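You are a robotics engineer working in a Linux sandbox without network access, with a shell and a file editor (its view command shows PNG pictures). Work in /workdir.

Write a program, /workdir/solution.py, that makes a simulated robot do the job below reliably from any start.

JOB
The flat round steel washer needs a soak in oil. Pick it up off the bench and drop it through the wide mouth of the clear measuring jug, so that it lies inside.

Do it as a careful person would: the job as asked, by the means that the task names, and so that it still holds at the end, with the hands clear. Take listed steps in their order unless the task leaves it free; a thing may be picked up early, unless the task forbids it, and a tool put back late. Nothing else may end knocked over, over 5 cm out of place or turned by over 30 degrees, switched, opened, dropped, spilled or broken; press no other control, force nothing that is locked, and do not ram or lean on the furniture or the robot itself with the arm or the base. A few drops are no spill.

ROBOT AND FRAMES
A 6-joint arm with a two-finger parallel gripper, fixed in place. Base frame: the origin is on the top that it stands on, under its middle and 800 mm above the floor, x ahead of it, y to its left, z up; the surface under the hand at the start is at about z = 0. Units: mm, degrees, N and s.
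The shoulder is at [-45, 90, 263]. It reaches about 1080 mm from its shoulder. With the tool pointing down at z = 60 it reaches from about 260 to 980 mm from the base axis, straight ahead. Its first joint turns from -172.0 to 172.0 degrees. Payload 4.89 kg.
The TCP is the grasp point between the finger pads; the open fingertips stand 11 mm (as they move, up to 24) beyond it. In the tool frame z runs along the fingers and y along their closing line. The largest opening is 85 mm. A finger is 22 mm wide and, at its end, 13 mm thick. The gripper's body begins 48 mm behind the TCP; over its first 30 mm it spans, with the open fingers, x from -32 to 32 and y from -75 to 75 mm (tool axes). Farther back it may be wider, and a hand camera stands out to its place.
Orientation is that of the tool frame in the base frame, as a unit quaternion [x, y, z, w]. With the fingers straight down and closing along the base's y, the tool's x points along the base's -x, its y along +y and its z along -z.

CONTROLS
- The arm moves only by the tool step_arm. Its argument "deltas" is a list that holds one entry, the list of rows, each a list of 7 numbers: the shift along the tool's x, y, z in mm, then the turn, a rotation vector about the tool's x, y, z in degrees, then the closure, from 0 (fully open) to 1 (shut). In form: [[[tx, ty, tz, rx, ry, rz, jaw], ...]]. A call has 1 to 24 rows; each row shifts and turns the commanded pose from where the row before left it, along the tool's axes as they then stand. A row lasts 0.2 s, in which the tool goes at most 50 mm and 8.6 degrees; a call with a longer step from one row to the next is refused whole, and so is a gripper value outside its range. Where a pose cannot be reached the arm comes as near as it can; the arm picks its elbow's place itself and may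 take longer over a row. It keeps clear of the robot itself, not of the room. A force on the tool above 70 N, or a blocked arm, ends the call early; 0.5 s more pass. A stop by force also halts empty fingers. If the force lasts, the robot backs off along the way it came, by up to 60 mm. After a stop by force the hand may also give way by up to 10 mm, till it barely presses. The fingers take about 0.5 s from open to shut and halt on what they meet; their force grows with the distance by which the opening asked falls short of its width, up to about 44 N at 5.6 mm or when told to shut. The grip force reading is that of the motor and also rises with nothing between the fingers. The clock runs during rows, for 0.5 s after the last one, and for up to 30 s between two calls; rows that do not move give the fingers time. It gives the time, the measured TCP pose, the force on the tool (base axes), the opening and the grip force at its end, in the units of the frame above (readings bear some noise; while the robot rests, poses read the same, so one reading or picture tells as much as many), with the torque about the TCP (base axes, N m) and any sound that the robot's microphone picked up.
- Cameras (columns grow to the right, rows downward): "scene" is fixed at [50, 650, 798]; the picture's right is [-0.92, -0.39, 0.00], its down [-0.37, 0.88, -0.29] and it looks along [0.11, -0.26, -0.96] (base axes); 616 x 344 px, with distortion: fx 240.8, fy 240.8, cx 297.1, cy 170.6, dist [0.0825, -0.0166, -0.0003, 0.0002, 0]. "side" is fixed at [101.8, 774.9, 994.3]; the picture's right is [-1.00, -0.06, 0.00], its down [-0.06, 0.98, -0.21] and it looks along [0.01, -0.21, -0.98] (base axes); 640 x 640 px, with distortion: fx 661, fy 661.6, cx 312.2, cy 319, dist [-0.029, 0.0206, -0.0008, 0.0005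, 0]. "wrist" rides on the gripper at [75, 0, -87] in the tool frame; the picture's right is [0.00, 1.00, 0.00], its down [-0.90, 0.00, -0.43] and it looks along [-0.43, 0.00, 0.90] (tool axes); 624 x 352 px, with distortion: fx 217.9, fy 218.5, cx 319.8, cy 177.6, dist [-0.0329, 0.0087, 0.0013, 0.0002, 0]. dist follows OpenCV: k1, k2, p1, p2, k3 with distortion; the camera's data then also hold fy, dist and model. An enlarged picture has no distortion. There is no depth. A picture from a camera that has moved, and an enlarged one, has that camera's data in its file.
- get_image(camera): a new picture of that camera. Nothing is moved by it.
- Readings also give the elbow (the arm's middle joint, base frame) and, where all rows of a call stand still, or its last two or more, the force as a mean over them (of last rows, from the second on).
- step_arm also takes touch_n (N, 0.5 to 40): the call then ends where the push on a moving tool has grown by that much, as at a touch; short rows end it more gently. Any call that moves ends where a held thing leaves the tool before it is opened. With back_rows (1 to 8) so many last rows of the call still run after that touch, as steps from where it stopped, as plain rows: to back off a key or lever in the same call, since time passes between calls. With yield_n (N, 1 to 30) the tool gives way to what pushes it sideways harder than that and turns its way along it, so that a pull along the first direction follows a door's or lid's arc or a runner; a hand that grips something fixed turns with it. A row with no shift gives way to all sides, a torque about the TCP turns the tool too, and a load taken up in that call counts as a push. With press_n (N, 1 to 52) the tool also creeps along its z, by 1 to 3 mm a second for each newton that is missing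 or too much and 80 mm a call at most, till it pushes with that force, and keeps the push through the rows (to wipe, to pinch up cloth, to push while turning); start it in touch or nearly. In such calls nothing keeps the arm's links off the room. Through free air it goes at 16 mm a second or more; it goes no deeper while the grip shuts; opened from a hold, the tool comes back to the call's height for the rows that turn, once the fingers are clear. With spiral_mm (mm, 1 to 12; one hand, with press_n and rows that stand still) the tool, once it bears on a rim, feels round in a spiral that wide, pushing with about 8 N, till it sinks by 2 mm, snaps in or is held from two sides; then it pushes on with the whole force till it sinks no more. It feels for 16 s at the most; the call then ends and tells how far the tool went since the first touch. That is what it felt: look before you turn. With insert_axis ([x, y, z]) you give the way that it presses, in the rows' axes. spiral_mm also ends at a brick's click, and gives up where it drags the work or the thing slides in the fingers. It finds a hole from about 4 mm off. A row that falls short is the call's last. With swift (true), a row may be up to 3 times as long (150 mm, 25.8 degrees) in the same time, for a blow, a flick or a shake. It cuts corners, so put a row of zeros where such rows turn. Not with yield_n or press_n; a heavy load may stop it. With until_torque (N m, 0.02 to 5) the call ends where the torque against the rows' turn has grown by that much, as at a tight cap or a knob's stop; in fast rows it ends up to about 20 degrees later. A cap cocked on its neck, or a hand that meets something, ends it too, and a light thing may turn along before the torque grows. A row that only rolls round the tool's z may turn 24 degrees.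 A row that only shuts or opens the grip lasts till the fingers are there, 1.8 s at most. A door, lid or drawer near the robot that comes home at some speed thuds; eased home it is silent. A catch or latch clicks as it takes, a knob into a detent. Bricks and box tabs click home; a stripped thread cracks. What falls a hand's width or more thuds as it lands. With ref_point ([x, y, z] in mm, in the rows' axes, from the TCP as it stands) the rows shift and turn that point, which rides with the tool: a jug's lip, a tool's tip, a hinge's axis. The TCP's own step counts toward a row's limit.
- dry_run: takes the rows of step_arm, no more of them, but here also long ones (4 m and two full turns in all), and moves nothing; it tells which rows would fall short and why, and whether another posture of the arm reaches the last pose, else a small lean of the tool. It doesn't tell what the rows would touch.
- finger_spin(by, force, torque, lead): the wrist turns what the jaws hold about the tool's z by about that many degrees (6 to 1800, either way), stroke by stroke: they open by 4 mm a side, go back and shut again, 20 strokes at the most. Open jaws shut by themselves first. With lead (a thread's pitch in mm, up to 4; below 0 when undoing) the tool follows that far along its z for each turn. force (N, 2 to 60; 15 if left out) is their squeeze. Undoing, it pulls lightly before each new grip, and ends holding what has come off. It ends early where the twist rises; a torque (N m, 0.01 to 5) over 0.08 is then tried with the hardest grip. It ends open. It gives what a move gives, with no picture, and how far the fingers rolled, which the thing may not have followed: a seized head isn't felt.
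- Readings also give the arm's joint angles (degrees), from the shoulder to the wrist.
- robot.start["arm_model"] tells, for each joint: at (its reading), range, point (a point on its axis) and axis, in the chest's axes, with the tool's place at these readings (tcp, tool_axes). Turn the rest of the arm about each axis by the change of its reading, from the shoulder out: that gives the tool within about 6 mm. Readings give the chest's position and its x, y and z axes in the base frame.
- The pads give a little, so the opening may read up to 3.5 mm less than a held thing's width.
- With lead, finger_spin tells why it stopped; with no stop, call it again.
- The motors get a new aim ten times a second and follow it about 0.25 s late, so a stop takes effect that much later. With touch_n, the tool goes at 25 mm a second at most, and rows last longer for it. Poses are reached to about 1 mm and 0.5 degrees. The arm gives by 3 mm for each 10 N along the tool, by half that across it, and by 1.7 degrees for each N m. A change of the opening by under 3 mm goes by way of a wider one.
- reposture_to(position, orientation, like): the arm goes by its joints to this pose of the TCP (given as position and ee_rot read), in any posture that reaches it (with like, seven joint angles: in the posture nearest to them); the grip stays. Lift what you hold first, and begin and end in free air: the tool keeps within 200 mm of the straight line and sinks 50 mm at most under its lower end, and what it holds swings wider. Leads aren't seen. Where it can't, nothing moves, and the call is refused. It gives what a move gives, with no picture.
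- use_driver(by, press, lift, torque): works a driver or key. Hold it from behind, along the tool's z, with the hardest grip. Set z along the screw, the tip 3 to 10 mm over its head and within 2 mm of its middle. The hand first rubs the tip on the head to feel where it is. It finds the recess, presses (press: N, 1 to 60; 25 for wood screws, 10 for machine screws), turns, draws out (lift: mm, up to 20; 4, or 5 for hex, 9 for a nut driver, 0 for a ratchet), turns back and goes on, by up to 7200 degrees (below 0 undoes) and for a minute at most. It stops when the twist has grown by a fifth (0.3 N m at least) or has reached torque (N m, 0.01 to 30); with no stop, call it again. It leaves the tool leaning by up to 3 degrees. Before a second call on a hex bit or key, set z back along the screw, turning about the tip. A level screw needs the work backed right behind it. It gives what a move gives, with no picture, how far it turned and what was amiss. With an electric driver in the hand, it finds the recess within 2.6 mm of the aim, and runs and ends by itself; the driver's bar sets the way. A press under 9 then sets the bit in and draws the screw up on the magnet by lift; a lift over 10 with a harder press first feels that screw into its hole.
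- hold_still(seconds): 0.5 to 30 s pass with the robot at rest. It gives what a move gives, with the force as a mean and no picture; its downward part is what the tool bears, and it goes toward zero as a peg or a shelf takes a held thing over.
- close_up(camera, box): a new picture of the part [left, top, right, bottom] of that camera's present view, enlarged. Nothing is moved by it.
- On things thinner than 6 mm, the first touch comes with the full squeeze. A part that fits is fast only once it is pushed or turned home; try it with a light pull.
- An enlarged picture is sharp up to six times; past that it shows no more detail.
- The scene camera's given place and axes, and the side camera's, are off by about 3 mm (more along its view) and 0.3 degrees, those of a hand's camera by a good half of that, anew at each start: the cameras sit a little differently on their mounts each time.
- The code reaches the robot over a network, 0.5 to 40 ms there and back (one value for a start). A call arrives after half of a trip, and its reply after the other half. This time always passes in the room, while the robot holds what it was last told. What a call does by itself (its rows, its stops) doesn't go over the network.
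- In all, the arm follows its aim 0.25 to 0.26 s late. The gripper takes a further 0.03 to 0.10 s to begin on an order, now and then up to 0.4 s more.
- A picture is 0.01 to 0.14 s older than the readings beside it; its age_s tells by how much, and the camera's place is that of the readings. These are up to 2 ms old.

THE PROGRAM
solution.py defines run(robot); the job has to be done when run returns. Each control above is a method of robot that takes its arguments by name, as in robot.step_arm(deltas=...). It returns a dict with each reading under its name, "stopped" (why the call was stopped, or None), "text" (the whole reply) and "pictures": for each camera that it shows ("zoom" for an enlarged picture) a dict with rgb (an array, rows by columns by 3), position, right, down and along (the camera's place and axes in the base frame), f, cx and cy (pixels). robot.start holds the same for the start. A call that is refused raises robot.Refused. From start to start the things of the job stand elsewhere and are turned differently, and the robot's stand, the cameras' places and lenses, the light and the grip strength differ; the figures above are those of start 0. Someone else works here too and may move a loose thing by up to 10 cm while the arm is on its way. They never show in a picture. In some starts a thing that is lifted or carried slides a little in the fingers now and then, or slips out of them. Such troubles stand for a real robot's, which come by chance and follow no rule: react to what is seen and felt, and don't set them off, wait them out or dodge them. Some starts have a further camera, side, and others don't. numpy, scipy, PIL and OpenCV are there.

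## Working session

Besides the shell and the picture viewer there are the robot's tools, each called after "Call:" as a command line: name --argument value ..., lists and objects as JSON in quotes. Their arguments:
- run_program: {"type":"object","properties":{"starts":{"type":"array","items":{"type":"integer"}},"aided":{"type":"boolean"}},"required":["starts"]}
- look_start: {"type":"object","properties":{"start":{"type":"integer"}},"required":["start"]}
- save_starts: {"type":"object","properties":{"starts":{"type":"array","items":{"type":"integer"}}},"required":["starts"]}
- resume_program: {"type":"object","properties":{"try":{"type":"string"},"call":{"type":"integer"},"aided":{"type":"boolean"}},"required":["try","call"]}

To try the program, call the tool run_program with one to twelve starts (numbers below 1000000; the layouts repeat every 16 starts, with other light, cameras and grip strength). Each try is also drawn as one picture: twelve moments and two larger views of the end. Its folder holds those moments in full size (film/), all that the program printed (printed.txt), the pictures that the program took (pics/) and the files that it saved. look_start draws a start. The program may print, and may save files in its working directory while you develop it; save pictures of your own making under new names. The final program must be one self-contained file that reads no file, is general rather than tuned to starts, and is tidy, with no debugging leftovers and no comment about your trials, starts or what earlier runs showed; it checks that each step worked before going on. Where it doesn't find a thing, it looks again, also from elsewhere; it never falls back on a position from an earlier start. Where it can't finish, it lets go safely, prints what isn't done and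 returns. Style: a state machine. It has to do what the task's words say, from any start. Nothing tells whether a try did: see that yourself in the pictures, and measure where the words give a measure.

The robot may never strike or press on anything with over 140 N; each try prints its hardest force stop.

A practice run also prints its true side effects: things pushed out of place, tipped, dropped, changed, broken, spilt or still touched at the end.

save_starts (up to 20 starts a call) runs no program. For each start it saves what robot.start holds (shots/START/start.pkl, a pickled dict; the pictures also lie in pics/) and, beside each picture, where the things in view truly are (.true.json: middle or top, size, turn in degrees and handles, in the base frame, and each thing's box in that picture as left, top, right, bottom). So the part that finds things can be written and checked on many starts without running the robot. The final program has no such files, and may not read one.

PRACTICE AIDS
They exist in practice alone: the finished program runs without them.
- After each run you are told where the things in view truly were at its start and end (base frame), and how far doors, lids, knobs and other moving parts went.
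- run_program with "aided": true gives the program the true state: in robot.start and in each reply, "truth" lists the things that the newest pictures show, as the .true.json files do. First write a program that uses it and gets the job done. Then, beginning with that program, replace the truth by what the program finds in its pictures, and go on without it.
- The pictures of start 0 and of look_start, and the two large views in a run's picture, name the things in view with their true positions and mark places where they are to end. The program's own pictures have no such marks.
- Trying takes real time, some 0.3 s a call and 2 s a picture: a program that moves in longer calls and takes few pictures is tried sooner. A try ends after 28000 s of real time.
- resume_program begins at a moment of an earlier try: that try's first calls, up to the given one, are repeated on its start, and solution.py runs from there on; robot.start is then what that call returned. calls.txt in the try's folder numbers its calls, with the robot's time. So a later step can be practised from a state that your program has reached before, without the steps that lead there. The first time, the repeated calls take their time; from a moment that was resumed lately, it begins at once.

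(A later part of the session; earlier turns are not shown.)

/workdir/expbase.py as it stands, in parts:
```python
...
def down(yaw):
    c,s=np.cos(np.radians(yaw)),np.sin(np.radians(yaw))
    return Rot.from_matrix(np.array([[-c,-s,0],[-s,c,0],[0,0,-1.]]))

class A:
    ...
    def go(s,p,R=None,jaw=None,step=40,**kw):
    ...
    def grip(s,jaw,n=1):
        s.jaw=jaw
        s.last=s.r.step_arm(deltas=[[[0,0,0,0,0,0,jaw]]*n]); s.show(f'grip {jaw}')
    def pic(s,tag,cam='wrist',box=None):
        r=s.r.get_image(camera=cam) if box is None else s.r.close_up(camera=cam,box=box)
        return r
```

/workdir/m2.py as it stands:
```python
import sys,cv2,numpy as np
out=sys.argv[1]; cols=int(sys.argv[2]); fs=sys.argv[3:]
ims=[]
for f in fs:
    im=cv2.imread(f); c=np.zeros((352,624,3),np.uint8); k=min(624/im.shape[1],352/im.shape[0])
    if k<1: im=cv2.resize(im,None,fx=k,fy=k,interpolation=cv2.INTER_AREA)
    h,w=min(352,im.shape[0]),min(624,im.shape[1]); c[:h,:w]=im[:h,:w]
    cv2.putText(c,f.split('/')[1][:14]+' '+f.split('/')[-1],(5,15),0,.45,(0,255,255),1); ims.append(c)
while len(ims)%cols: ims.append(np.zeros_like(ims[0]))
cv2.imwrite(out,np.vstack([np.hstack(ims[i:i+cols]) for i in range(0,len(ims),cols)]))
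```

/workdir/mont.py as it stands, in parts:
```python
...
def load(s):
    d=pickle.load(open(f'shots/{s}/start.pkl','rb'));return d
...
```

```bash
cd /workdir; cp solution.py exp7.py; cp expbase.py solution.py; cat >> solution.py <<'E'
import cv2
def run(robot):
    a=A(robot); log=open('log.txt','w')
    def W(n):
        r=a.pic('x')
        return {t['name']:t for t in r['truth']}[n]
    def Z():
        r=a.pic('x',box=[269,182,373,241]); return cv2.cvtColor(r['pictures']['zoom']['rgb'],cv2.COLOR_RGB2GRAY),{t['name']:t for t in r['truth']}
    J=lambda w:1-w/85.2
    w0=np.array({t['name']:t for t in robot.start['truth']}['washer']['centre']); R=down(np.degrees(np.arctan2(w0[1],w0[0])))
    a.go(np.array([w0[0],w0[1],330]),R,jaw=J(32)); a.go(np.array([w0[0],w0[1],150]),R)
    for name,reps in (('washer',5),('bolt',3)):
      a.go(np.array([*a.last['position'][:2],150])); t=W(name); w0=np.array(t['centre'])
      if name=='bolt': R=down(t['yaw']+180)
      a.go(np.array([w0[0],w0[1],150]),R);a.go(np.array([w0[0],w0[1],60]),R)
      for rep in range(reps):
        w=np.array(W(name)['centre'])
        a.go(np.array([w[0],w[1],38]),R,jaw=J(32))
        a.go(np.array([w[0],w[1],15]),R,step=1.5,touch_n=3)
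        t=20 if name=='washer' else 5
        a.last=robot.step_arm(deltas=[[[0,0,0.05,0,0,0,J(x)] for x in np.linspace(28,t,12)]]); a.jaw=J(t)
        a.go(np.array([w[0],w[1],34]),R,step=3)
        im0,T=Z(); o=[name]
        for i in range(12):
            a.go(np.array([w0[0],w0[1]+30*(-1)**i,34]),R,step=20)
            if a.last['grip_force']<1 or a.last['grip_width']<t+2: o.append('LOST'); break
            im,T=Z()
            tp=im0[50:270,215:410] if name=='washer' else im0[30:150,270:355]
            m=cv2.matchTemplate(im,tp,cv2.TM_CCOEFF_NORMED); _,s,_,l=cv2.minMaxLoc(m)
            o.append('%d/%d(%.1f)'%(l[1]-(50 if name=='washer' else 30),T[name]['tilt'],a.last['position'][2]-T[name]['centre'][2]))
        a.go(np.array([w0[0],w0[1],27]),R,step=10)
        a.grip(J(32)); a.go(np.array([*a.last['position'][:2],60]),R)
        print(' '.join(o),file=log,flush=True)
E
```

```text
(no output)
```

Call:
run_program --starts '[16,22]' --aided true

```text
start 16: the program ran to its end; ended at 186 s after 181 calls; force stops 0; side effects: none; picture: runs/009_start16/film.png
truly, at the start (base frame, mm): washer middle [-4.0, 626.0, 1.0], turned 160.0 degrees; measuring jug middle [220.0, 818.0, 73.0], turned 12.0 degrees; lid thumb screw middle [204.0, 493.0, 69.0], turned -94.0 degrees; bolt middle [75.0, 550.0, 9.0], turned -90.0 degrees; module lid middle [265.0, 570.0, 70.0], turned -94.0 degrees; lid thumb screw middle [215.0, 655.0, 69.0], turned -94.0 degrees; lid thumb screw middle [315.0, 485.0, 69.0], turned -94.0 degrees; electronic module middle [253.0, 571.0, 30.0], turned -94.0 degrees; red nest clamp middle [310.0, 121.0, 222.0], turned to 95.0 degrees (shut -2.0, open 95.0)
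truly, at the end (base frame, mm): washer middle [-5.0, 625.0, 1.0], turned 165.0 degrees; measuring jug middle [220.0, 818.0, 73.0], turned 12.0 degrees; bolt middle [75.0, 567.0, 9.0], turned -90.0 degrees; lid thumb screw middle [204.0, 493.0, 69.0], turned -94.0 degrees; lid thumb screw middle [215.0, 655.0, 69.0], turned -94.0 degrees; left bench drawer middle [70.0, 550.0, -125.0], slid to 0.0 (shut 0.0, open 360.0); electronic module middle [253.0, 571.0, 30.0], turned -94.0 degrees; module lid middle [265.0, 570.0, 70.0], turned -94.0 degrees; lid thumb screw middle [315.0, 485.0, 69.0], turned -94.0 degrees; lid thumb screw middle [327.0, 647.0, 69.0], turned -94.0 degrees; ink pad middle [510.0, 485.0, 8.0], turned -90.0 degrees
truly, parts that move: red nest clamp turns from -2 (shut) to 95 (open) degrees: 95 at the start, 95 to 95 on the way, 95 at the end; left bench drawer slides from 0 (shut) to 360 (open) mm: 0 at the start, 0 to 0 on the way, 0 at the end

start 22: the program ran to its end; ended at 191 s after 203 calls; force stops 0; side effects: none; picture: runs/009_start22/film.png
truly, at the start (base frame, mm): washer middle [30.0, 850.0, 1.0], turned 91.0 degrees; measuring jug middle [305.0, 821.0, 73.0], turned 107.0 degrees; lid thumb screw middle [204.0, 493.0, 69.0], turned -94.0 degrees; bolt middle [40.0, 604.0, 9.0], turned -90.0 degrees
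truly, at the end (base frame, mm): washer middle [30.0, 850.0, 1.0], turned 104.0 degrees; measuring jug middle [305.0, 821.0, 73.0], turned 107.0 degrees; bolt middle [40.0, 615.0, 9.0], turned -91.0 degrees; lid thumb screw middle [215.0, 655.0, 69.0], turned -94.0 degrees; lid thumb screw middle [204.0, 493.0, 69.0], turned -94.0 degrees; electronic module middle [253.0, 571.0, 30.0], turned -94.0 degrees; module lid middle [265.0, 570.0, 70.0], turned -94.0 degrees; lid thumb screw middle [327.0, 647.0, 69.0], turned -94.0 degrees; lid thumb screw middle [315.0, 485.0, 69.0], turned -94.0 degrees; contact pins middle [310.0, 280.0, 16.0], slid to -0.0 (shut 0.0, open 2.0)
truly, parts that move: left bench drawer slides from 0 (shut) to 360 (open) mm: 0 at the start, 0 to 0 on the way, 0 at the end; contact pins slides from 0 (shut) to 2 (open) mm: -0 at the start, -0 to -0 on the way, -0 at the end
```

```bash
cd /workdir; for d in runs/009_*; do echo $d; cat $d/log.txt;  done
```

```text
runs/009_start16
washer LOST
washer 0/0(22.2) 0/0(22.8) 0/0(22.6) 0/0(23.2) 0/0(22.4) 0/0(22.9) 0/0(22.8) 0/0(23.2) 0/0(22.4) 0/0(22.5) 0/0(23.0) 0/0(23.1)
washer 0/0(22.5) 0/0(22.4) LOST
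washer LOST
washer 0/0(22.4) 0/0(22.5) 0/0(22.8) 0/0(22.4) 0/0(22.5) 0/0(22.1) 0/0(23.0) 0/0(22.5) 0/0(22.9) 0/0(22.3) 0/0(22.1) 0/0(23.0)
bolt 0/0(16.0) 0/0(16.1) 0/0(15.3) 0/0(15.7) 0/2(15.6) 0/2(15.5) 0/2(15.6) 0/2(15.0) 0/2(15.7) 0/2(15.8) 0/3(15.6) 0/2(15.7)
bolt LOST
bolt 0/0(15.3) 0/0(15.2) 0/0(15.4) 0/0(15.7) 0/1(15.9) 0/0(15.2) 0/1(15.5) 0/0(16.2) 0/0(15.9) LOST
runs/009_start22
washer 0/0(22.7) 0/0(22.3) 0/0(22.5) 0/0(22.9) 0/0(22.4) 0/0(22.5) 0/0(23.0) 0/0(22.7) LOST
washer LOST
washer 0/0(22.3) 0/0(22.8) 0/0(22.6) 0/0(22.5) 0/0(22.5) 0/0(22.9) 0/1(22.5) 0/0(22.8) 0/0(23.3) 0/0(22.3) 0/0(22.9) 0/0(22.3)
washer 0/0(23.2) 0/0(22.6) 0/0(22.5) 0/0(22.6) 0/0(22.5) 0/0(22.3) LOST
washer 0/0(23.1) 0/0(22.3) 0/0(23.0) 0/0(22.4) 0/0(23.3) 0/0(22.6) 0/0(22.4) 0/0(22.9) 0/0(22.5) 0/1(23.4) 0/0(22.4) 0/0(23.2)
bolt 0/0(15.0) 0/0(15.8) 0/0(15.2) 0/0(15.6) 0/0(15.1) 0/0(16.0) 0/0(15.9) LOST
bolt 0/4(15.9) 0/4(16.3) 0/4(16.4) 0/4(16.4) 0/4(16.0) 0/4(16.1) 0/4(16.4) 0/4(15.5) 0/4(15.6) 0/4(15.7) 0/4(16.3) 0/4(16.2)
bolt 0/0(15.8) LOST
```

```bash
cd /workdir
cp solution.py exp8.py; cp expbase.py solution.py; cat >> solution.py <<'E'
def run(robot):
    a=A(robot); log=open('log.txt','w'); cnt=[0]
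    def W(n='washer',save=None,box=None):
        r=a.pic('x',box=box)
        if save: cnt[0]+=1; pickle.dump(r,open(f'{cnt[0]:02d}_{save}.pkl','wb'))
        return {t['name']:t for t in r['truth']}[n]
    J=lambda w:1-w/85.2
    T={t['name']:t for t in robot.start['truth']}
    w0=np.array(T['washer']['centre']); R=down(np.degrees(np.arctan2(w0[1],w0[0])))
    j=T['measuring jug'];yaw=np.radians(j['yaw']); Jc=np.array(j['centre'][:2])-14*np.array([np.cos(yaw),np.sin(yaw)])
    home=np.array([*(Jc+[-170,-60]),0])
    a.go(np.array([w0[0],w0[1],330]),R,jaw=J(32)); a.go(np.array([w0[0],w0[1],150]),R)
    ok=lambda:a.last['grip_force']>.9 and a.last['grip_width']>22.4
    for rep in range(22):
        t=W(); w=np.array(t['centre'])
        if w[2]<-5 or w[2]>15 or np.linalg.norm(w[:2]-Jc)<112: print('gone',w,file=log); W(save='gone'); return
        a.go(np.array([w[0],w[1],a.last['position'][2]]),R,jaw=J(32))
        if w[2]>5:
            a.go(np.array([w[0],w[1],200]),R); W(save='stand'); W(save='standz',box=[260,95,380,175])
            a.go(np.array([w[0],w[1],70]),R,jaw=J(45)); W(save='stand'); a.go(np.array([w[0],w[1],15]),R,step=3,touch_n=3)
            a.go(np.array(a.last['position'])+[0,0,3],R)
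            a.last=robot.step_arm(deltas=[[[0,0,-0.05,0,0,0,J(x)] for x in np.linspace(40,0,14)]]); a.jaw=1
            wd=a.last['grip_width']; t=W(save='standheld')
            Rt=R*Rot.from_rotvec(np.radians([20,0,0] if wd<12 else [0,20,0]))
            a.go(np.array([w[0],w[1],36]),R); a.go(np.array([w[0],w[1],36]),Rt); a.grip(J(45)); a.go(np.array([w[0],w[1],70]),R)
            t2=W(); print('standing',w,'held',wd,t['centre'],t['tilt'],'->',t2['centre'],t2['tilt'],file=log,flush=True); continue
        a.go(np.array([w[0],w[1],31]),R,jaw=J(32))
        a.go(np.array([w[0],w[1],15]),R,step=1.5,touch_n=3)
        a.last=robot.step_arm(deltas=[[[0,0,0.05,0,0,0,J(x)] for x in np.linspace(28,20.5,12)]]); a.jaw=J(20.5)
        legs=[np.array([w[0],w[1],59]),home+[0,0,59],home+[0,0,190]]+[home+[0,30*(-1)**i,190] for i in range(20)]
        for i,p in enumerate(legs):
            a.go(p,R,step=10)
            if not ok(): break
        if ok():
            a.go(home+[0,0,27],R); a.grip(J(32)); a.go(home+[0,0,60],R); print('kept',file=log); continue
        p=np.array(a.last['position']); txt=a.last.get('heard')
        a.last=robot.hold_still(seconds=1); t=W()
        print('leg',i,'z%.0f'%p[2],'off',np.round(Rot.from_quat(a.last['ee_rot']).inv().apply(np.array(t['centre'])-p)[:2]),'tilt',t['tilt'],txt,file=log,flush=True)
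        a.go(p+[0,0,20],R)
E
```

```text
(no output)
```

Call:
run_program --starts '[0,16,22]' --aided true

```text
start 0: the program ran to its end; ended at 178 s after 115 calls; force stops 0; side effects: washer is still touched; picture: runs/010_start0/film.png
truly, at the start (base frame, mm): washer middle [-4.0, 626.0, 1.0], turned 160.0 degrees; measuring jug middle [220.0, 818.0, 73.0], turned 12.0 degrees; lid thumb screw middle [315.0, 485.0, 69.0], turned -94.0 degrees; module lid middle [265.0, 570.0, 70.0], turned -94.0 degrees; lid thumb screw middle [327.0, 647.0, 69.0], turned -94.0 degrees; lid thumb screw middle [204.0, 493.0, 69.0], turned -94.0 degrees; lid thumb screw middle [215.0, 655.0, 69.0], turned -94.0 degrees; electronic module middle [253.0, 571.0, 30.0], turned -94.0 degrees; ink pad middle [510.0, 485.0, 8.0], turned -90.0 degrees; lid thumb screw middle [532.0, 748.0, 69.0], turned -66.0 degrees; red nest clamp middle [310.0, 121.0, 222.0], turned to 95.0 degrees (shut -2.0, open 95.0)
truly, at the end (base frame, mm): washer middle [34.0, 751.0, 55.0], turned 105.0 degrees; measuring jug middle [220.0, 818.0, 73.0], turned 12.0 degrees; lid thumb screw middle [215.0, 655.0, 69.0], turned -94.0 degrees; bolt middle [75.0, 550.0, 9.0], turned -90.0 degrees; left bench drawer middle [70.0, 550.0, -125.0], slid to 0.0 (shut 0.0, open 360.0); electronic module middle [253.0, 571.0, 30.0], turned -94.0 degrees; module lid middle [265.0, 570.0, 70.0], turned -94.0 degrees; lid thumb screw middle [204.0, 493.0, 69.0], turned -94.0 degrees; lid thumb screw middle [327.0, 647.0, 69.0], turned -94.0 degrees; lid thumb screw middle [315.0, 485.0, 69.0], turned -94.0 degrees
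truly, parts that move: red nest clamp turns from -2 (shut) to 95 (open) degrees: 95 at the start, 95 to 95 on the way, 95 at the end; left bench drawer slides from 0 (shut) to 360 (open) mm: 0 at the start, 0 to 0 on the way, 0 at the end

start 16: the program ran to its end; ended at 314 s after 207 calls; force stops 0; side effects: none; picture: runs/010_start16/film.png
truly, at the start (base frame, mm): washer middle [-4.0, 626.0, 1.0], turned 160.0 degrees; measuring jug middle [220.0, 818.0, 73.0], turned 12.0 degrees; lid thumb screw middle [204.0, 493.0, 69.0], turned -94.0 degrees; bolt middle [75.0, 550.0, 9.0], turned -90.0 degrees; module lid middle [265.0, 570.0, 70.0], turned -94.0 degrees; lid thumb screw middle [215.0, 655.0, 69.0], turned -94.0 degrees; lid thumb screw middle [315.0, 485.0, 69.0], turned -94.0 degrees; electronic module middle [253.0, 571.0, 30.0], turned -94.0 degrees; red nest clamp middle [310.0, 121.0, 222.0], turned to 95.0 degrees (shut -2.0, open 95.0)
truly, at the end (base frame, mm): washer middle [184.0, 727.0, 1.0], turned -161.0 degrees; measuring jug middle [220.0, 818.0, 73.0], turned 12.0 degrees; lid thumb screw middle [215.0, 655.0, 69.0], turned -94.0 degrees; bolt middle [75.0, 550.0, 9.0], turned -90.0 degrees; module lid middle [265.0, 570.0, 70.0], turned -94.0 degrees; lid thumb screw middle [204.0, 493.0, 69.0], turned -94.0 degrees; electronic module middle [253.0, 571.0, 30.0], turned -94.0 degrees; lid thumb screw middle [327.0, 647.0, 69.0], turned -94.0 degrees; left bench drawer middle [70.0, 550.0, -125.0], slid to 0.0 (shut 0.0, open 360.0); lid thumb screw middle [315.0, 485.0, 69.0], turned -94.0 degrees
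truly, parts that move: red nest clamp turns from -2 (shut) to 95 (open) degrees: 95 at the start, 95 to 95 on the way, 95 at the end; left bench drawer slides from 0 (shut) to 360 (open) mm: 0 at the start, 0 to 0 on the way, 0 at the end

start 22: the program crashed; ended at 167 s after 109 calls; force stops 0; side effects: none; picture: runs/010_start22/film.png
truly, at the start (base frame, mm): washer middle [30.0, 850.0, 1.0], turned 91.0 degrees; measuring jug middle [305.0, 821.0, 73.0], turned 107.0 degrees; lid thumb screw middle [204.0, 493.0, 69.0], turned -94.0 degrees; bolt middle [40.0, 604.0, 9.0], turned -90.0 degrees
truly, at the end (base frame, mm): 
truly, parts that move: left bench drawer slides from 0 (shut) to 360 (open) mm: 0 at the start, 0 to 0 on the way, 0 at the end
Traceback (most recent call last):
  File "solution.py", line 49, in run
    t=W(); w=np.array(t['centre'])
  File "solution.py", line 40, in W
    return {t['name']:t for t in r['truth']}[n]
           ~~~~~~~~~~~~~~~~~~~~~~~~~~~~~~~~~^^^
KeyError: 'washer'
```

```bash
cd /workdir; for d in runs/010_*; do echo $d; cat $d/log.txt;  done
```

```text
runs/010_start0
leg 6 z190 off [-37.  -0.] tilt 0 thud
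leg 9 z189 off [ 4. -1.] tilt 0 thud
leg 5 z190 off [ 4. -1.] tilt 0 thud
leg 0 z59 off [ 0. -1.] tilt 0 None
leg 6 z190 off [-11.  -0.] tilt 0 thud
kept
leg 0 z57 off [ 1. -0.] tilt 0 None
gone [ 34. 751.  55.]
runs/010_start16
leg 6 z190 off [-30.   1.] tilt 0 thud
leg 2 z124 off [-4. 22.] tilt 180 None
leg 2 z190 off [0. 1.] tilt 180 thud
leg 0 z56 off [1. 3.] tilt 180 None
leg 11 z189 off [37. -2.] tilt 180 thud
kept
leg 0 z58 off [1. 1.] tilt 180 None
leg 4 z190 off [ 0. -2.] tilt 180 None
leg 2 z138 off [1. 0.] tilt 180 None
leg 0 z56 off [-0.  1.] tilt 180 None
leg 7 z190 off [0. 6.] tilt 0 thud
leg 0 z57 off [-3.  1.] tilt 0 None
leg 9 z190 off [19. -1.] tilt 0 thud
leg 12 z190 off [   1. -148.] tilt 180 thud
gone [184. 727.   1.]
runs/010_start22
leg 1 z56 off [-20.  22.] tilt 0 None
leg 0 z58 off [0. 1.] tilt 0 None
leg 16 z190 off [-4. 13.] tilt 180 thud
leg 2 z172 off [ 0. -2.] tilt 0 thud
leg 0 z57 off [57. 14.] tilt 0 None
leg 2 z189 off [-8. 10.] tilt 180 thud
kept
```

```bash
cd /workdir && ls && cat expbase.py && cat m2.py && ls runs && ls runs/003_start0
```

```text
exp1.py
exp2.py
exp3.py
exp4.py
exp5.py
exp6.py
exp7.py
exp8.py
expbase.py
m2.py
mont.py
pics
runs
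shots
solution.py
start0
v
import numpy as np, pickle
from scipy.spatial.transform import Rotation as Rot

def down(yaw):
    c,s=np.cos(np.radians(yaw)),np.sin(np.radians(yaw))
    return Rot.from_matrix(np.array([[-c,-s,0],[-s,c,0],[0,0,-1.]]))

class A:
    def __init__(s,robot):
        s.r=robot; s.last=robot.start; s.jaw=0; s.n=0
    def show(s,tag):
        return
        l=s.last
        print(tag,{k:l.get(k) for k in('time_s','position','contact_force','grip_width','grip_force','stopped','joint angles')},list(l.get('pictures',{})))
    def go(s,p,R=None,jaw=None,step=40,**kw):
        if jaw is not None: s.jaw=jaw
        p0=np.array(s.last['position']);R0=Rot.from_quat(s.last['ee_rot'])
        R=R0 if R is None else R
        rv=(R0.inv()*R).as_rotvec()
        n=int(max(1,np.ceil(np.linalg.norm(p-p0)/step),np.ceil(np.degrees(np.linalg.norm(rv))/8)))
        rows=[]
        for i in range(n):
            Ri=R0*Rot.from_rotvec(rv*i/n)
            rows.append([*map(float,Ri.inv().apply((p-p0)/n)),*map(float,np.degrees(rv/n)),s.jaw])
        for i in range(0,n,24):
            s.last=s.r.step_arm(deltas=[rows[i:i+24]],**kw)
        s.show(f'go {np.round(p,1)}')
    def grip(s,jaw,n=1):
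        s.jaw=jaw
        s.last=s.r.step_arm(deltas=[[[0,0,0,0,0,0,jaw]]*n]); s.show(f'grip {jaw}')
    def pic(s,tag,cam='wrist',box=None):
        r=s.r.get_image(camera=cam) if box is None else s.r.close_up(camera=cam,box=box)
        return r

import sys,cv2,numpy as np
out=sys.argv[1]; cols=int(sys.argv[2]); fs=sys.argv[3:]
ims=[]
for f in fs:
    im=cv2.imread(f); c=np.zeros((352,624,3),np.uint8); k=min(624/im.shape[1],352/im.shape[0])
    if k<1: im=cv2.resize(im,None,fx=k,fy=k,interpolation=cv2.INTER_AREA)
    h,w=min(352,im.shape[0]),min(624,im.shape[1]); c[:h,:w]=im[:h,:w]
    cv2.putText(c,f.split('/')[1][:14]+' '+f.split('/')[-1],(5,15),0,.45,(0,255,255),1); ims.append(c)
while len(ims)%cols: ims.append(np.zeros_like(ims[0]))
cv2.imwrite(out,np.vstack([np.hstack(ims[i:i+cols]) for i in range(0,len(ims),cols)]))
002_start0
003_start0
003_start1
003_start10
003_start11
003_start2
003_start3
003_start4
003_start5
003_start6
003_start7
003_start8
003_start9
004_start0
004_start11
004_start8
005_start11
006_start0
006_start10
006_start4
006_start8
007_start0
007_start11
008_start14
008_start16
008_start22
008_start30
008_start7
008_start8
009_start16
009_start22
010_start0
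010_start16
010_start22
01_survey.pkl
02_w330.pkl
03_w200.pkl
04_w200z.pkl
05_w60.pkl
06_touch.pkl
07_lift.pkl
08_w330.pkl
09_w200.pkl
10_w200z.pkl
11_w60.pkl
12_touch.pkl
13_lift.pkl
14_w330.pkl
15_w200.pkl
16_w200z.pkl
17_w60.pkl
18_touch.pkl
19_lift.pkl
20_w330.pkl
21_w200.pkl
22_w200z.pkl
23_w60.pkl
24_touch.pkl
25_lift.pkl
26_j220.pkl
calls.txt
film
film.png
pics
printed.txt
solution.py
```

```bash
cd /workdir && cat solution.py && cat shots/0/pics/*side.true.json | head -60; ls shots/0 shots/0/pics
```

```text
import numpy as np, pickle
from scipy.spatial.transform import Rotation as Rot

def down(yaw):
    c,s=np.cos(np.radians(yaw)),np.sin(np.radians(yaw))
    return Rot.from_matrix(np.array([[-c,-s,0],[-s,c,0],[0,0,-1.]]))

class A:
    def __init__(s,robot):
        s.r=robot; s.last=robot.start; s.jaw=0; s.n=0
    def show(s,tag):
        return
        l=s.last
        print(tag,{k:l.get(k) for k in('time_s','position','contact_force','grip_width','grip_force','stopped','joint angles')},list(l.get('pictures',{})))
    def go(s,p,R=None,jaw=None,step=40,**kw):
        if jaw is not None: s.jaw=jaw
        p0=np.array(s.last['position']);R0=Rot.from_quat(s.last['ee_rot'])
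        R=R0 if R is None else R
        rv=(R0.inv()*R).as_rotvec()
        n=int(max(1,np.ceil(np.linalg.norm(p-p0)/step),np.ceil(np.degrees(np.linalg.norm(rv))/8)))
        rows=[]
        for i in range(n):
            Ri=R0*Rot.from_rotvec(rv*i/n)
            rows.append([*map(float,Ri.inv().apply((p-p0)/n)),*map(float,np.degrees(rv/n)),s.jaw])
        for i in range(0,n,24):
            s.last=s.r.step_arm(deltas=[rows[i:i+24]],**kw)
        s.show(f'go {np.round(p,1)}')
    def grip(s,jaw,n=1):
        s.jaw=jaw
        s.last=s.r.step_arm(deltas=[[[0,0,0,0,0,0,jaw]]*n]); s.show(f'grip {jaw}')
    def pic(s,tag,cam='wrist',box=None):
        r=s.r.get_image(camera=cam) if box is None else s.r.close_up(camera=cam,box=box)
        return r

def run(robot):
    a=A(robot); log=open('log.txt','w'); cnt=[0]
    def W(n='washer',save=None,box=None):
        r=a.pic('x',box=box)
        if save: cnt[0]+=1; pickle.dump(r,open(f'{cnt[0]:02d}_{save}.pkl','wb'))
        return {t['name']:t for t in r['truth']}[n]
    J=lambda w:1-w/85.2
    T={t['name']:t for t in robot.start['truth']}
    w0=np.array(T['washer']['centre']); R=down(np.degrees(np.arctan2(w0[1],w0[0])))
    j=T['measuring jug'];yaw=np.radians(j['yaw']); Jc=np.array(j['centre'][:2])-14*np.array([np.cos(yaw),np.sin(yaw)])
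    home=np.array([*(Jc+[-170,-60]),0])
    a.go(np.array([w0[0],w0[1],330]),R,jaw=J(32)); a.go(np.array([w0[0],w0[1],150]),R)
    ok=lambda:a.last['grip_force']>.9 and a.last['grip_width']>22.4
    for rep in range(22):
        t=W(); w=np.array(t['centre'])
        if w[2]<-5 or w[2]>15 or np.linalg.norm(w[:2]-Jc)<112: print('gone',w,file=log); W(save='gone'); return
        a.go(np.array([w[0],w[1],a.last['position'][2]]),R,jaw=J(32))
        if w[2]>5:
            a.go(np.array([w[0],w[1],200]),R); W(save='stand'); W(save='standz',box=[260,95,380,175])
            a.go(np.array([w[0],w[1],70]),R,jaw=J(45)); W(save='stand'); a.go(np.array([w[0],w[1],15]),R,step=3,touch_n=3)
            a.go(np.array(a.last['position'])+[0,0,3],R)
            a.last=robot.step_arm(deltas=[[[0,0,-0.05,0,0,0,J(x)] for x in np.linspace(40,0,14)]]); a.jaw=1
            wd=a.last['grip_width']; t=W(save='standheld')
            Rt=R*Rot.from_rotvec(np.radians([20,0,0] if wd<12 else [0,20,0]))
            a.go(np.array([w[0],w[1],36]),R); a.go(np.array([w[0],w[1],36]),Rt); a.grip(J(45)); a.go(np.array([w[0],w[1],70]),R)
            t2=W(); print('standing',w,'held',wd,t['centre'],t['tilt'],'->',t2['centre'],t2['tilt'],file=log,flush=True); continue
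        a.go(np.array([w[0],w[1],31]),R,jaw=J(32))
        a.go(np.array([w[0],w[1],15]),R,step=1.5,touch_n=3)
        a.last=robot.step_arm(deltas=[[[0,0,0.05,0,0,0,J(x)] for x in np.linspace(28,20.5,12)]]); a.jaw=J(20.5)
        legs=[np.array([w[0],w[1],59]),home+[0,0,59],home+[0,0,190]]+[home+[0,30*(-1)**i,190] for i in range(20)]
        for i,p in enumerate(legs):
            a.go(p,R,step=10)
            if not ok(): break
        if ok():
            a.go(home+[0,0,27],R); a.grip(J(32)); a.go(home+[0,0,60],R); print('kept',file=log); continue
        p=np.array(a.last['position']); txt=a.last.get('heard')
        a.last=robot.hold_still(seconds=1); t=W()
        print('leg',i,'z%.0f'%p[2],'off',np.round(Rot.from_quat(a.last['ee_rot']).inv().apply(np.array(t['centre'])-p)[:2]),'tilt',t['tilt'],txt,file=log,flush=True)
        a.go(p+[0,0,20],R)
{"time_s": 0.0, "things": [{"name": "washer", "centre": [-4.0, 626.0, 1.0], "size": [24.0, 24.0, 3.0], "yaw": 160.0, "tilt": 0, "foot_top_z": [0.0, 3.0], "box": [381, 361, 396, 377]}, {"name": "measuring jug", "centre": [220.0, 818.0, 73.0], "size": [173.0, 120.0, 145.0], "yaw": 12.0, "tilt": 0, "foot_top_z": [0.0, 145.0], "handles": [[299.0, 835.0, 80.0]], "box": [152, 444, 285, 543]}, {"name": "lid thumb screw", "centre": [315.0, 485.0, 69.0], "size": [12.0, 12.0, 27.0], "yaw": -94.0, "tilt": 0, "foot_top_z": [56.0, 83.0], "box": [173, 248, 182, 257]}, {"name": "module lid", "centre": [265.0, 570.0, 70.0], "size": [180.0, 130.0, 20.0], "yaw": -94.0, "tilt": 0, "foot_top_z": [60.0, 80.0], "box": [152, 248, 261, 381]}, {"name": "lid thumb screw", "centre": [327.0, 647.0, 69.0], "size": [12.0, 12.0, 27.0], "yaw": -94.0, "tilt": 0, "foot_top_z": [56.0, 83.0], "box": [153, 357, 163, 367]}, {"name": "lid thumb screw", "centre":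 [204.0, 493.0, 69.0], "size": [12.0, 12.0, 27.0], "yaw": -94.0, "tilt": 0, "foot_top_z": [56.0, 83.0], "box": [250, 257, 258, 267]}, {"name": "lid thumb screw", "centre": [215.0, 655.0, 69.0], "size": [12.0, 12.0, 27.0], "yaw": -94.0, "tilt": 0, "foot_top_z": [56.0, 83.0], "box": [232, 368, 241, 377]}, {"name": "electronic module", "centre": [253.0, 571.0, 30.0], "size": [180.0, 154.0, 60.0], "yaw": -94.0, "tilt": 0, "foot_top_z": [0.0, 60.0], "box": [157, 265, 276, 386]}, {"name": "ink pad", "centre": [510.0, 485.0, 8.0], "size": [110.0, 144.0, 16.0], "yaw": -90.0, "tilt": 0, "foot_top_z": [0.0, 16.0], "box": [13, 224, 114, 297]}, {"name": "lid thumb screw", "centre": [532.0, 748.0, 69.0], "size": [12.0, 12.0, 27.0], "yaw": -66.0, "tilt": 0, "foot_top_z": [56.0, 83.0], "box": [-2, 422, 8, 431]}, {"name": "red nest clamp", "centre": [310.0, 121.0, 222.0], "handles": [[310.0, 93.0, 281.0]], "moves": "turns", "axis": [1.0, 0.0, 0.0], "pivot": [310.0, 145.0, 120.0], "now": 95.0, "shut_open": [-2.0, 95.0], "box": [177, -13, 213, 38]}]}shots/0:
pics
start.pkl

shots/0/pics:
000_scene.json
000_scene.png
000_scene.true.json
000_side.json
000_side.png
000_side.true.json
000_wrist.json
000_wrist.png
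000_wrist.true.json
```

```bash
cd /workdir && python3 - <<'E'
import pickle,cv2,numpy as np,glob
ims=[]
for s in range(12):
    r=pickle.load(open(glob.glob(f'runs/003_start{s}/01_survey.pkl')[0],'rb'))
    im=r['pictures']['wrist']['rgb'][:,:,::-1].copy()
    cv2.putText(im,str(s),(5,15),0,.5,(0,255,255),1)
    ims.append(im)
cv2.imwrite('v/a.png',np.vstack([np.hstack(ims[i:i+3]) for i in range(0,12,3)]))
E
ls runs/003_start2 runs/003_start3
```

```text
runs/003_start2:
01_survey.pkl
02_w330.pkl
03_w200.pkl
04_w200z.pkl
05_w60.pkl
06_touch.pkl
07_lift.pkl
08_w330.pkl
09_w200.pkl
10_w200z.pkl
11_w60.pkl
12_touch.pkl
13_lift.pkl
14_j220.pkl
15_j135.pkl
16_after.pkl
17_afterz.pkl
calls.txt
film
film.png
pics
printed.txt
solution.py

runs/003_start3:
01_survey.pkl
02_w330.pkl
03_w200.pkl
04_w200z.pkl
05_w60.pkl
06_touch.pkl
07_lift.pkl
08_j220.pkl
09_w330.pkl
10_w200.pkl
11_w200z.pkl
12_w60.pkl
13_touch.pkl
14_lift.pkl
15_j220.pkl
16_j135.pkl
17_after.pkl
18_afterz.pkl
calls.txt
film
film.png
pics
printed.txt
solution.py
```

View /workdir/v/a.png

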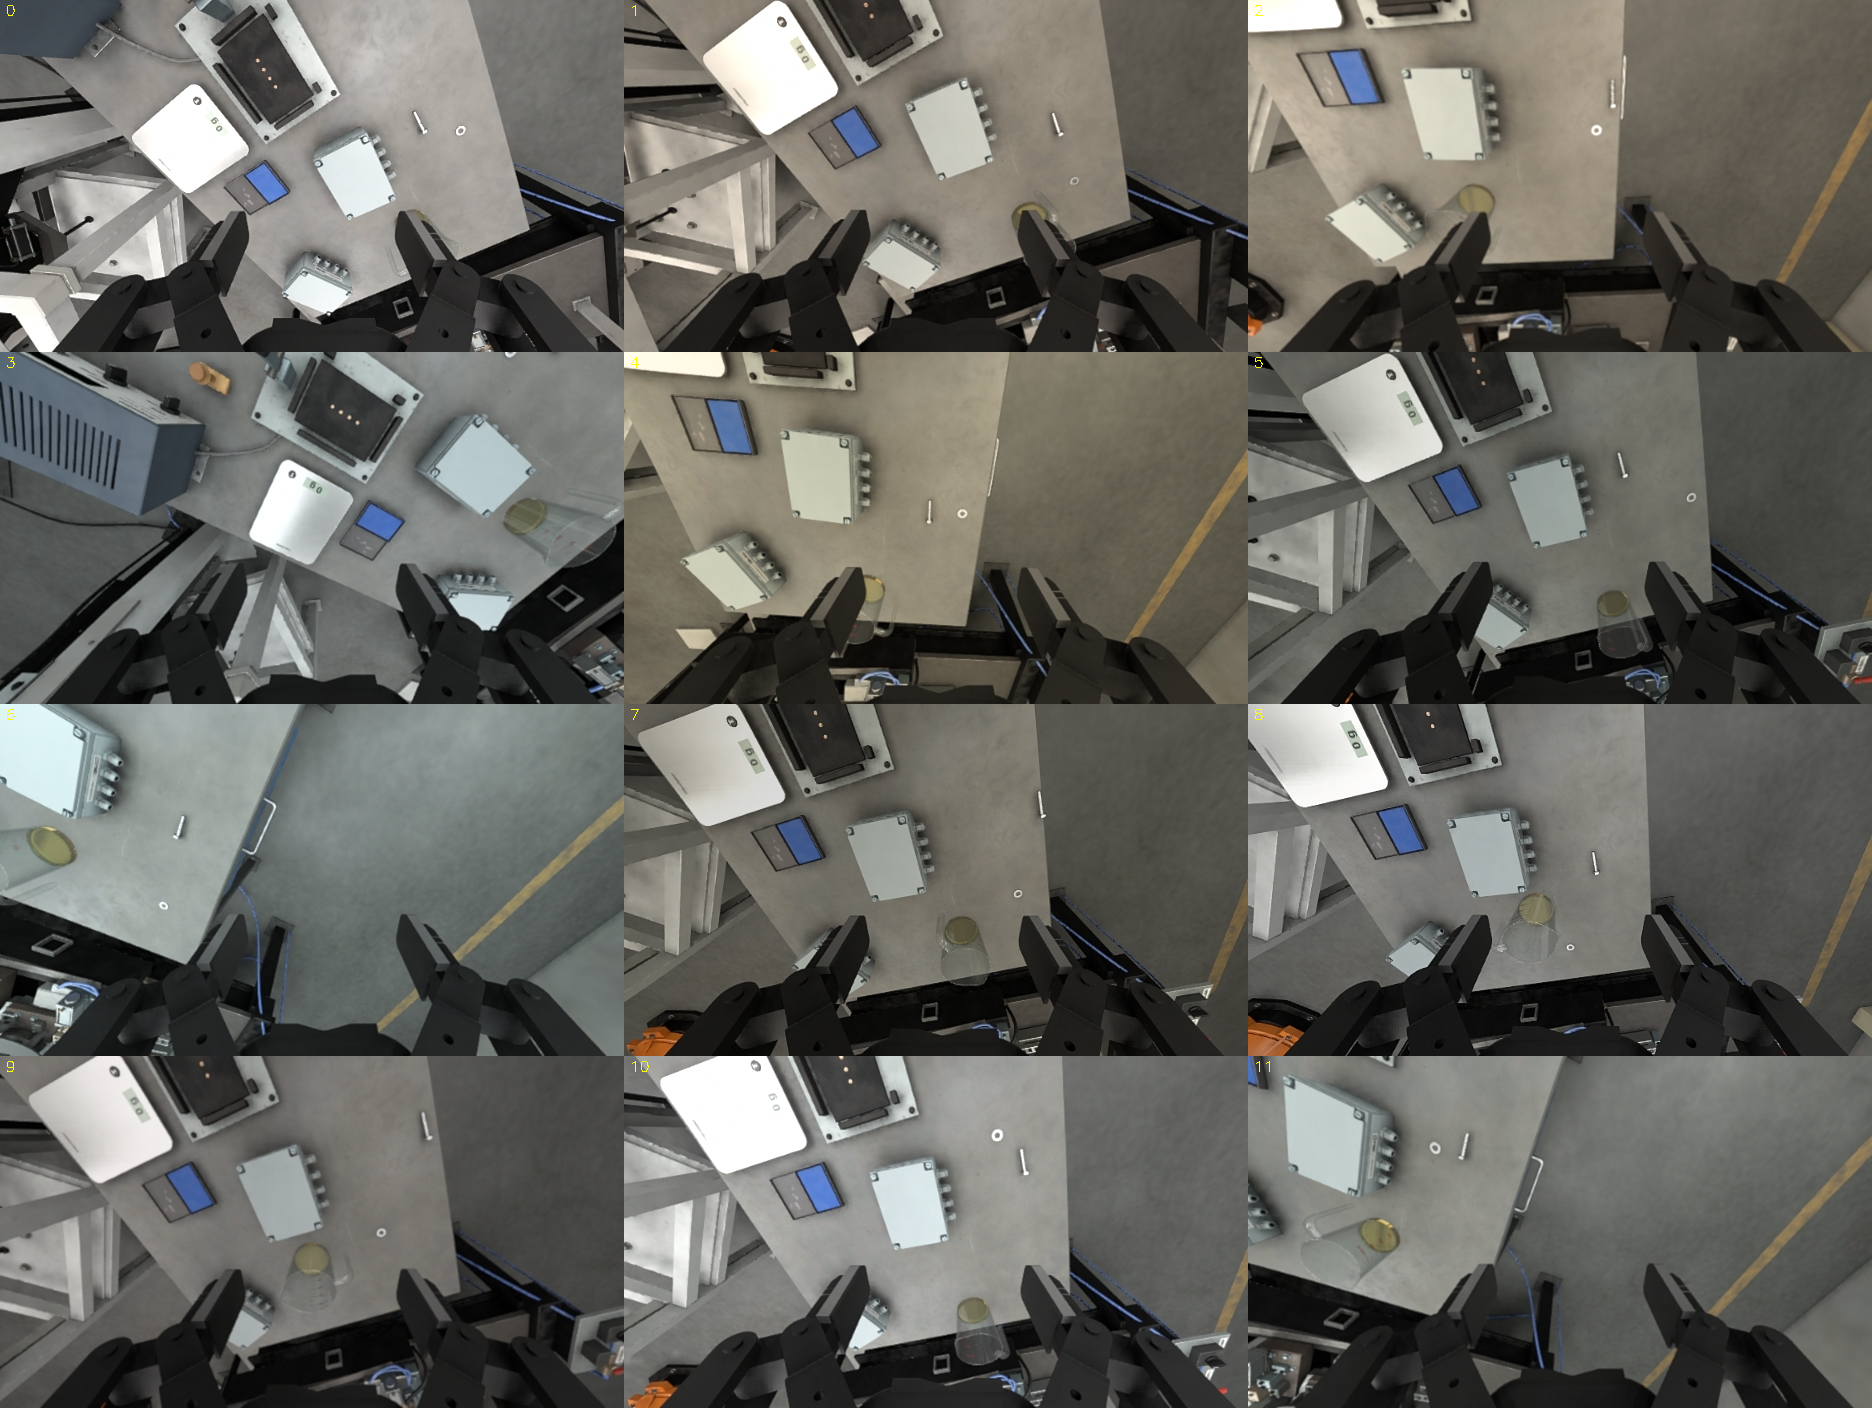

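```bash
cd /workdir && python3 - <<'E'
import pickle,cv2,numpy as np,glob
ims=[]
for s in [2,3,4,7]:
    for t in ['j220','after','afterz']:
        f=sorted(glob.glob(f'runs/003_start{s}/*_{t}.pkl'))[-1]
        r=pickle.load(open(f,'rb'))
        p=list(r['pictures'].values())[0]
        im=cv2.resize(p['rgb'][:,:,::-1].copy(),(624,352))
        cv2.putText(im,f[5:],(5,15),0,.5,(0,255,255),1)
        ims.append(im)
cv2.imwrite('v/a.png',np.vstack([np.hstack(ims[i:i+3]) for i in range(0,12,3)]))
E
```

```text
(no output)
```

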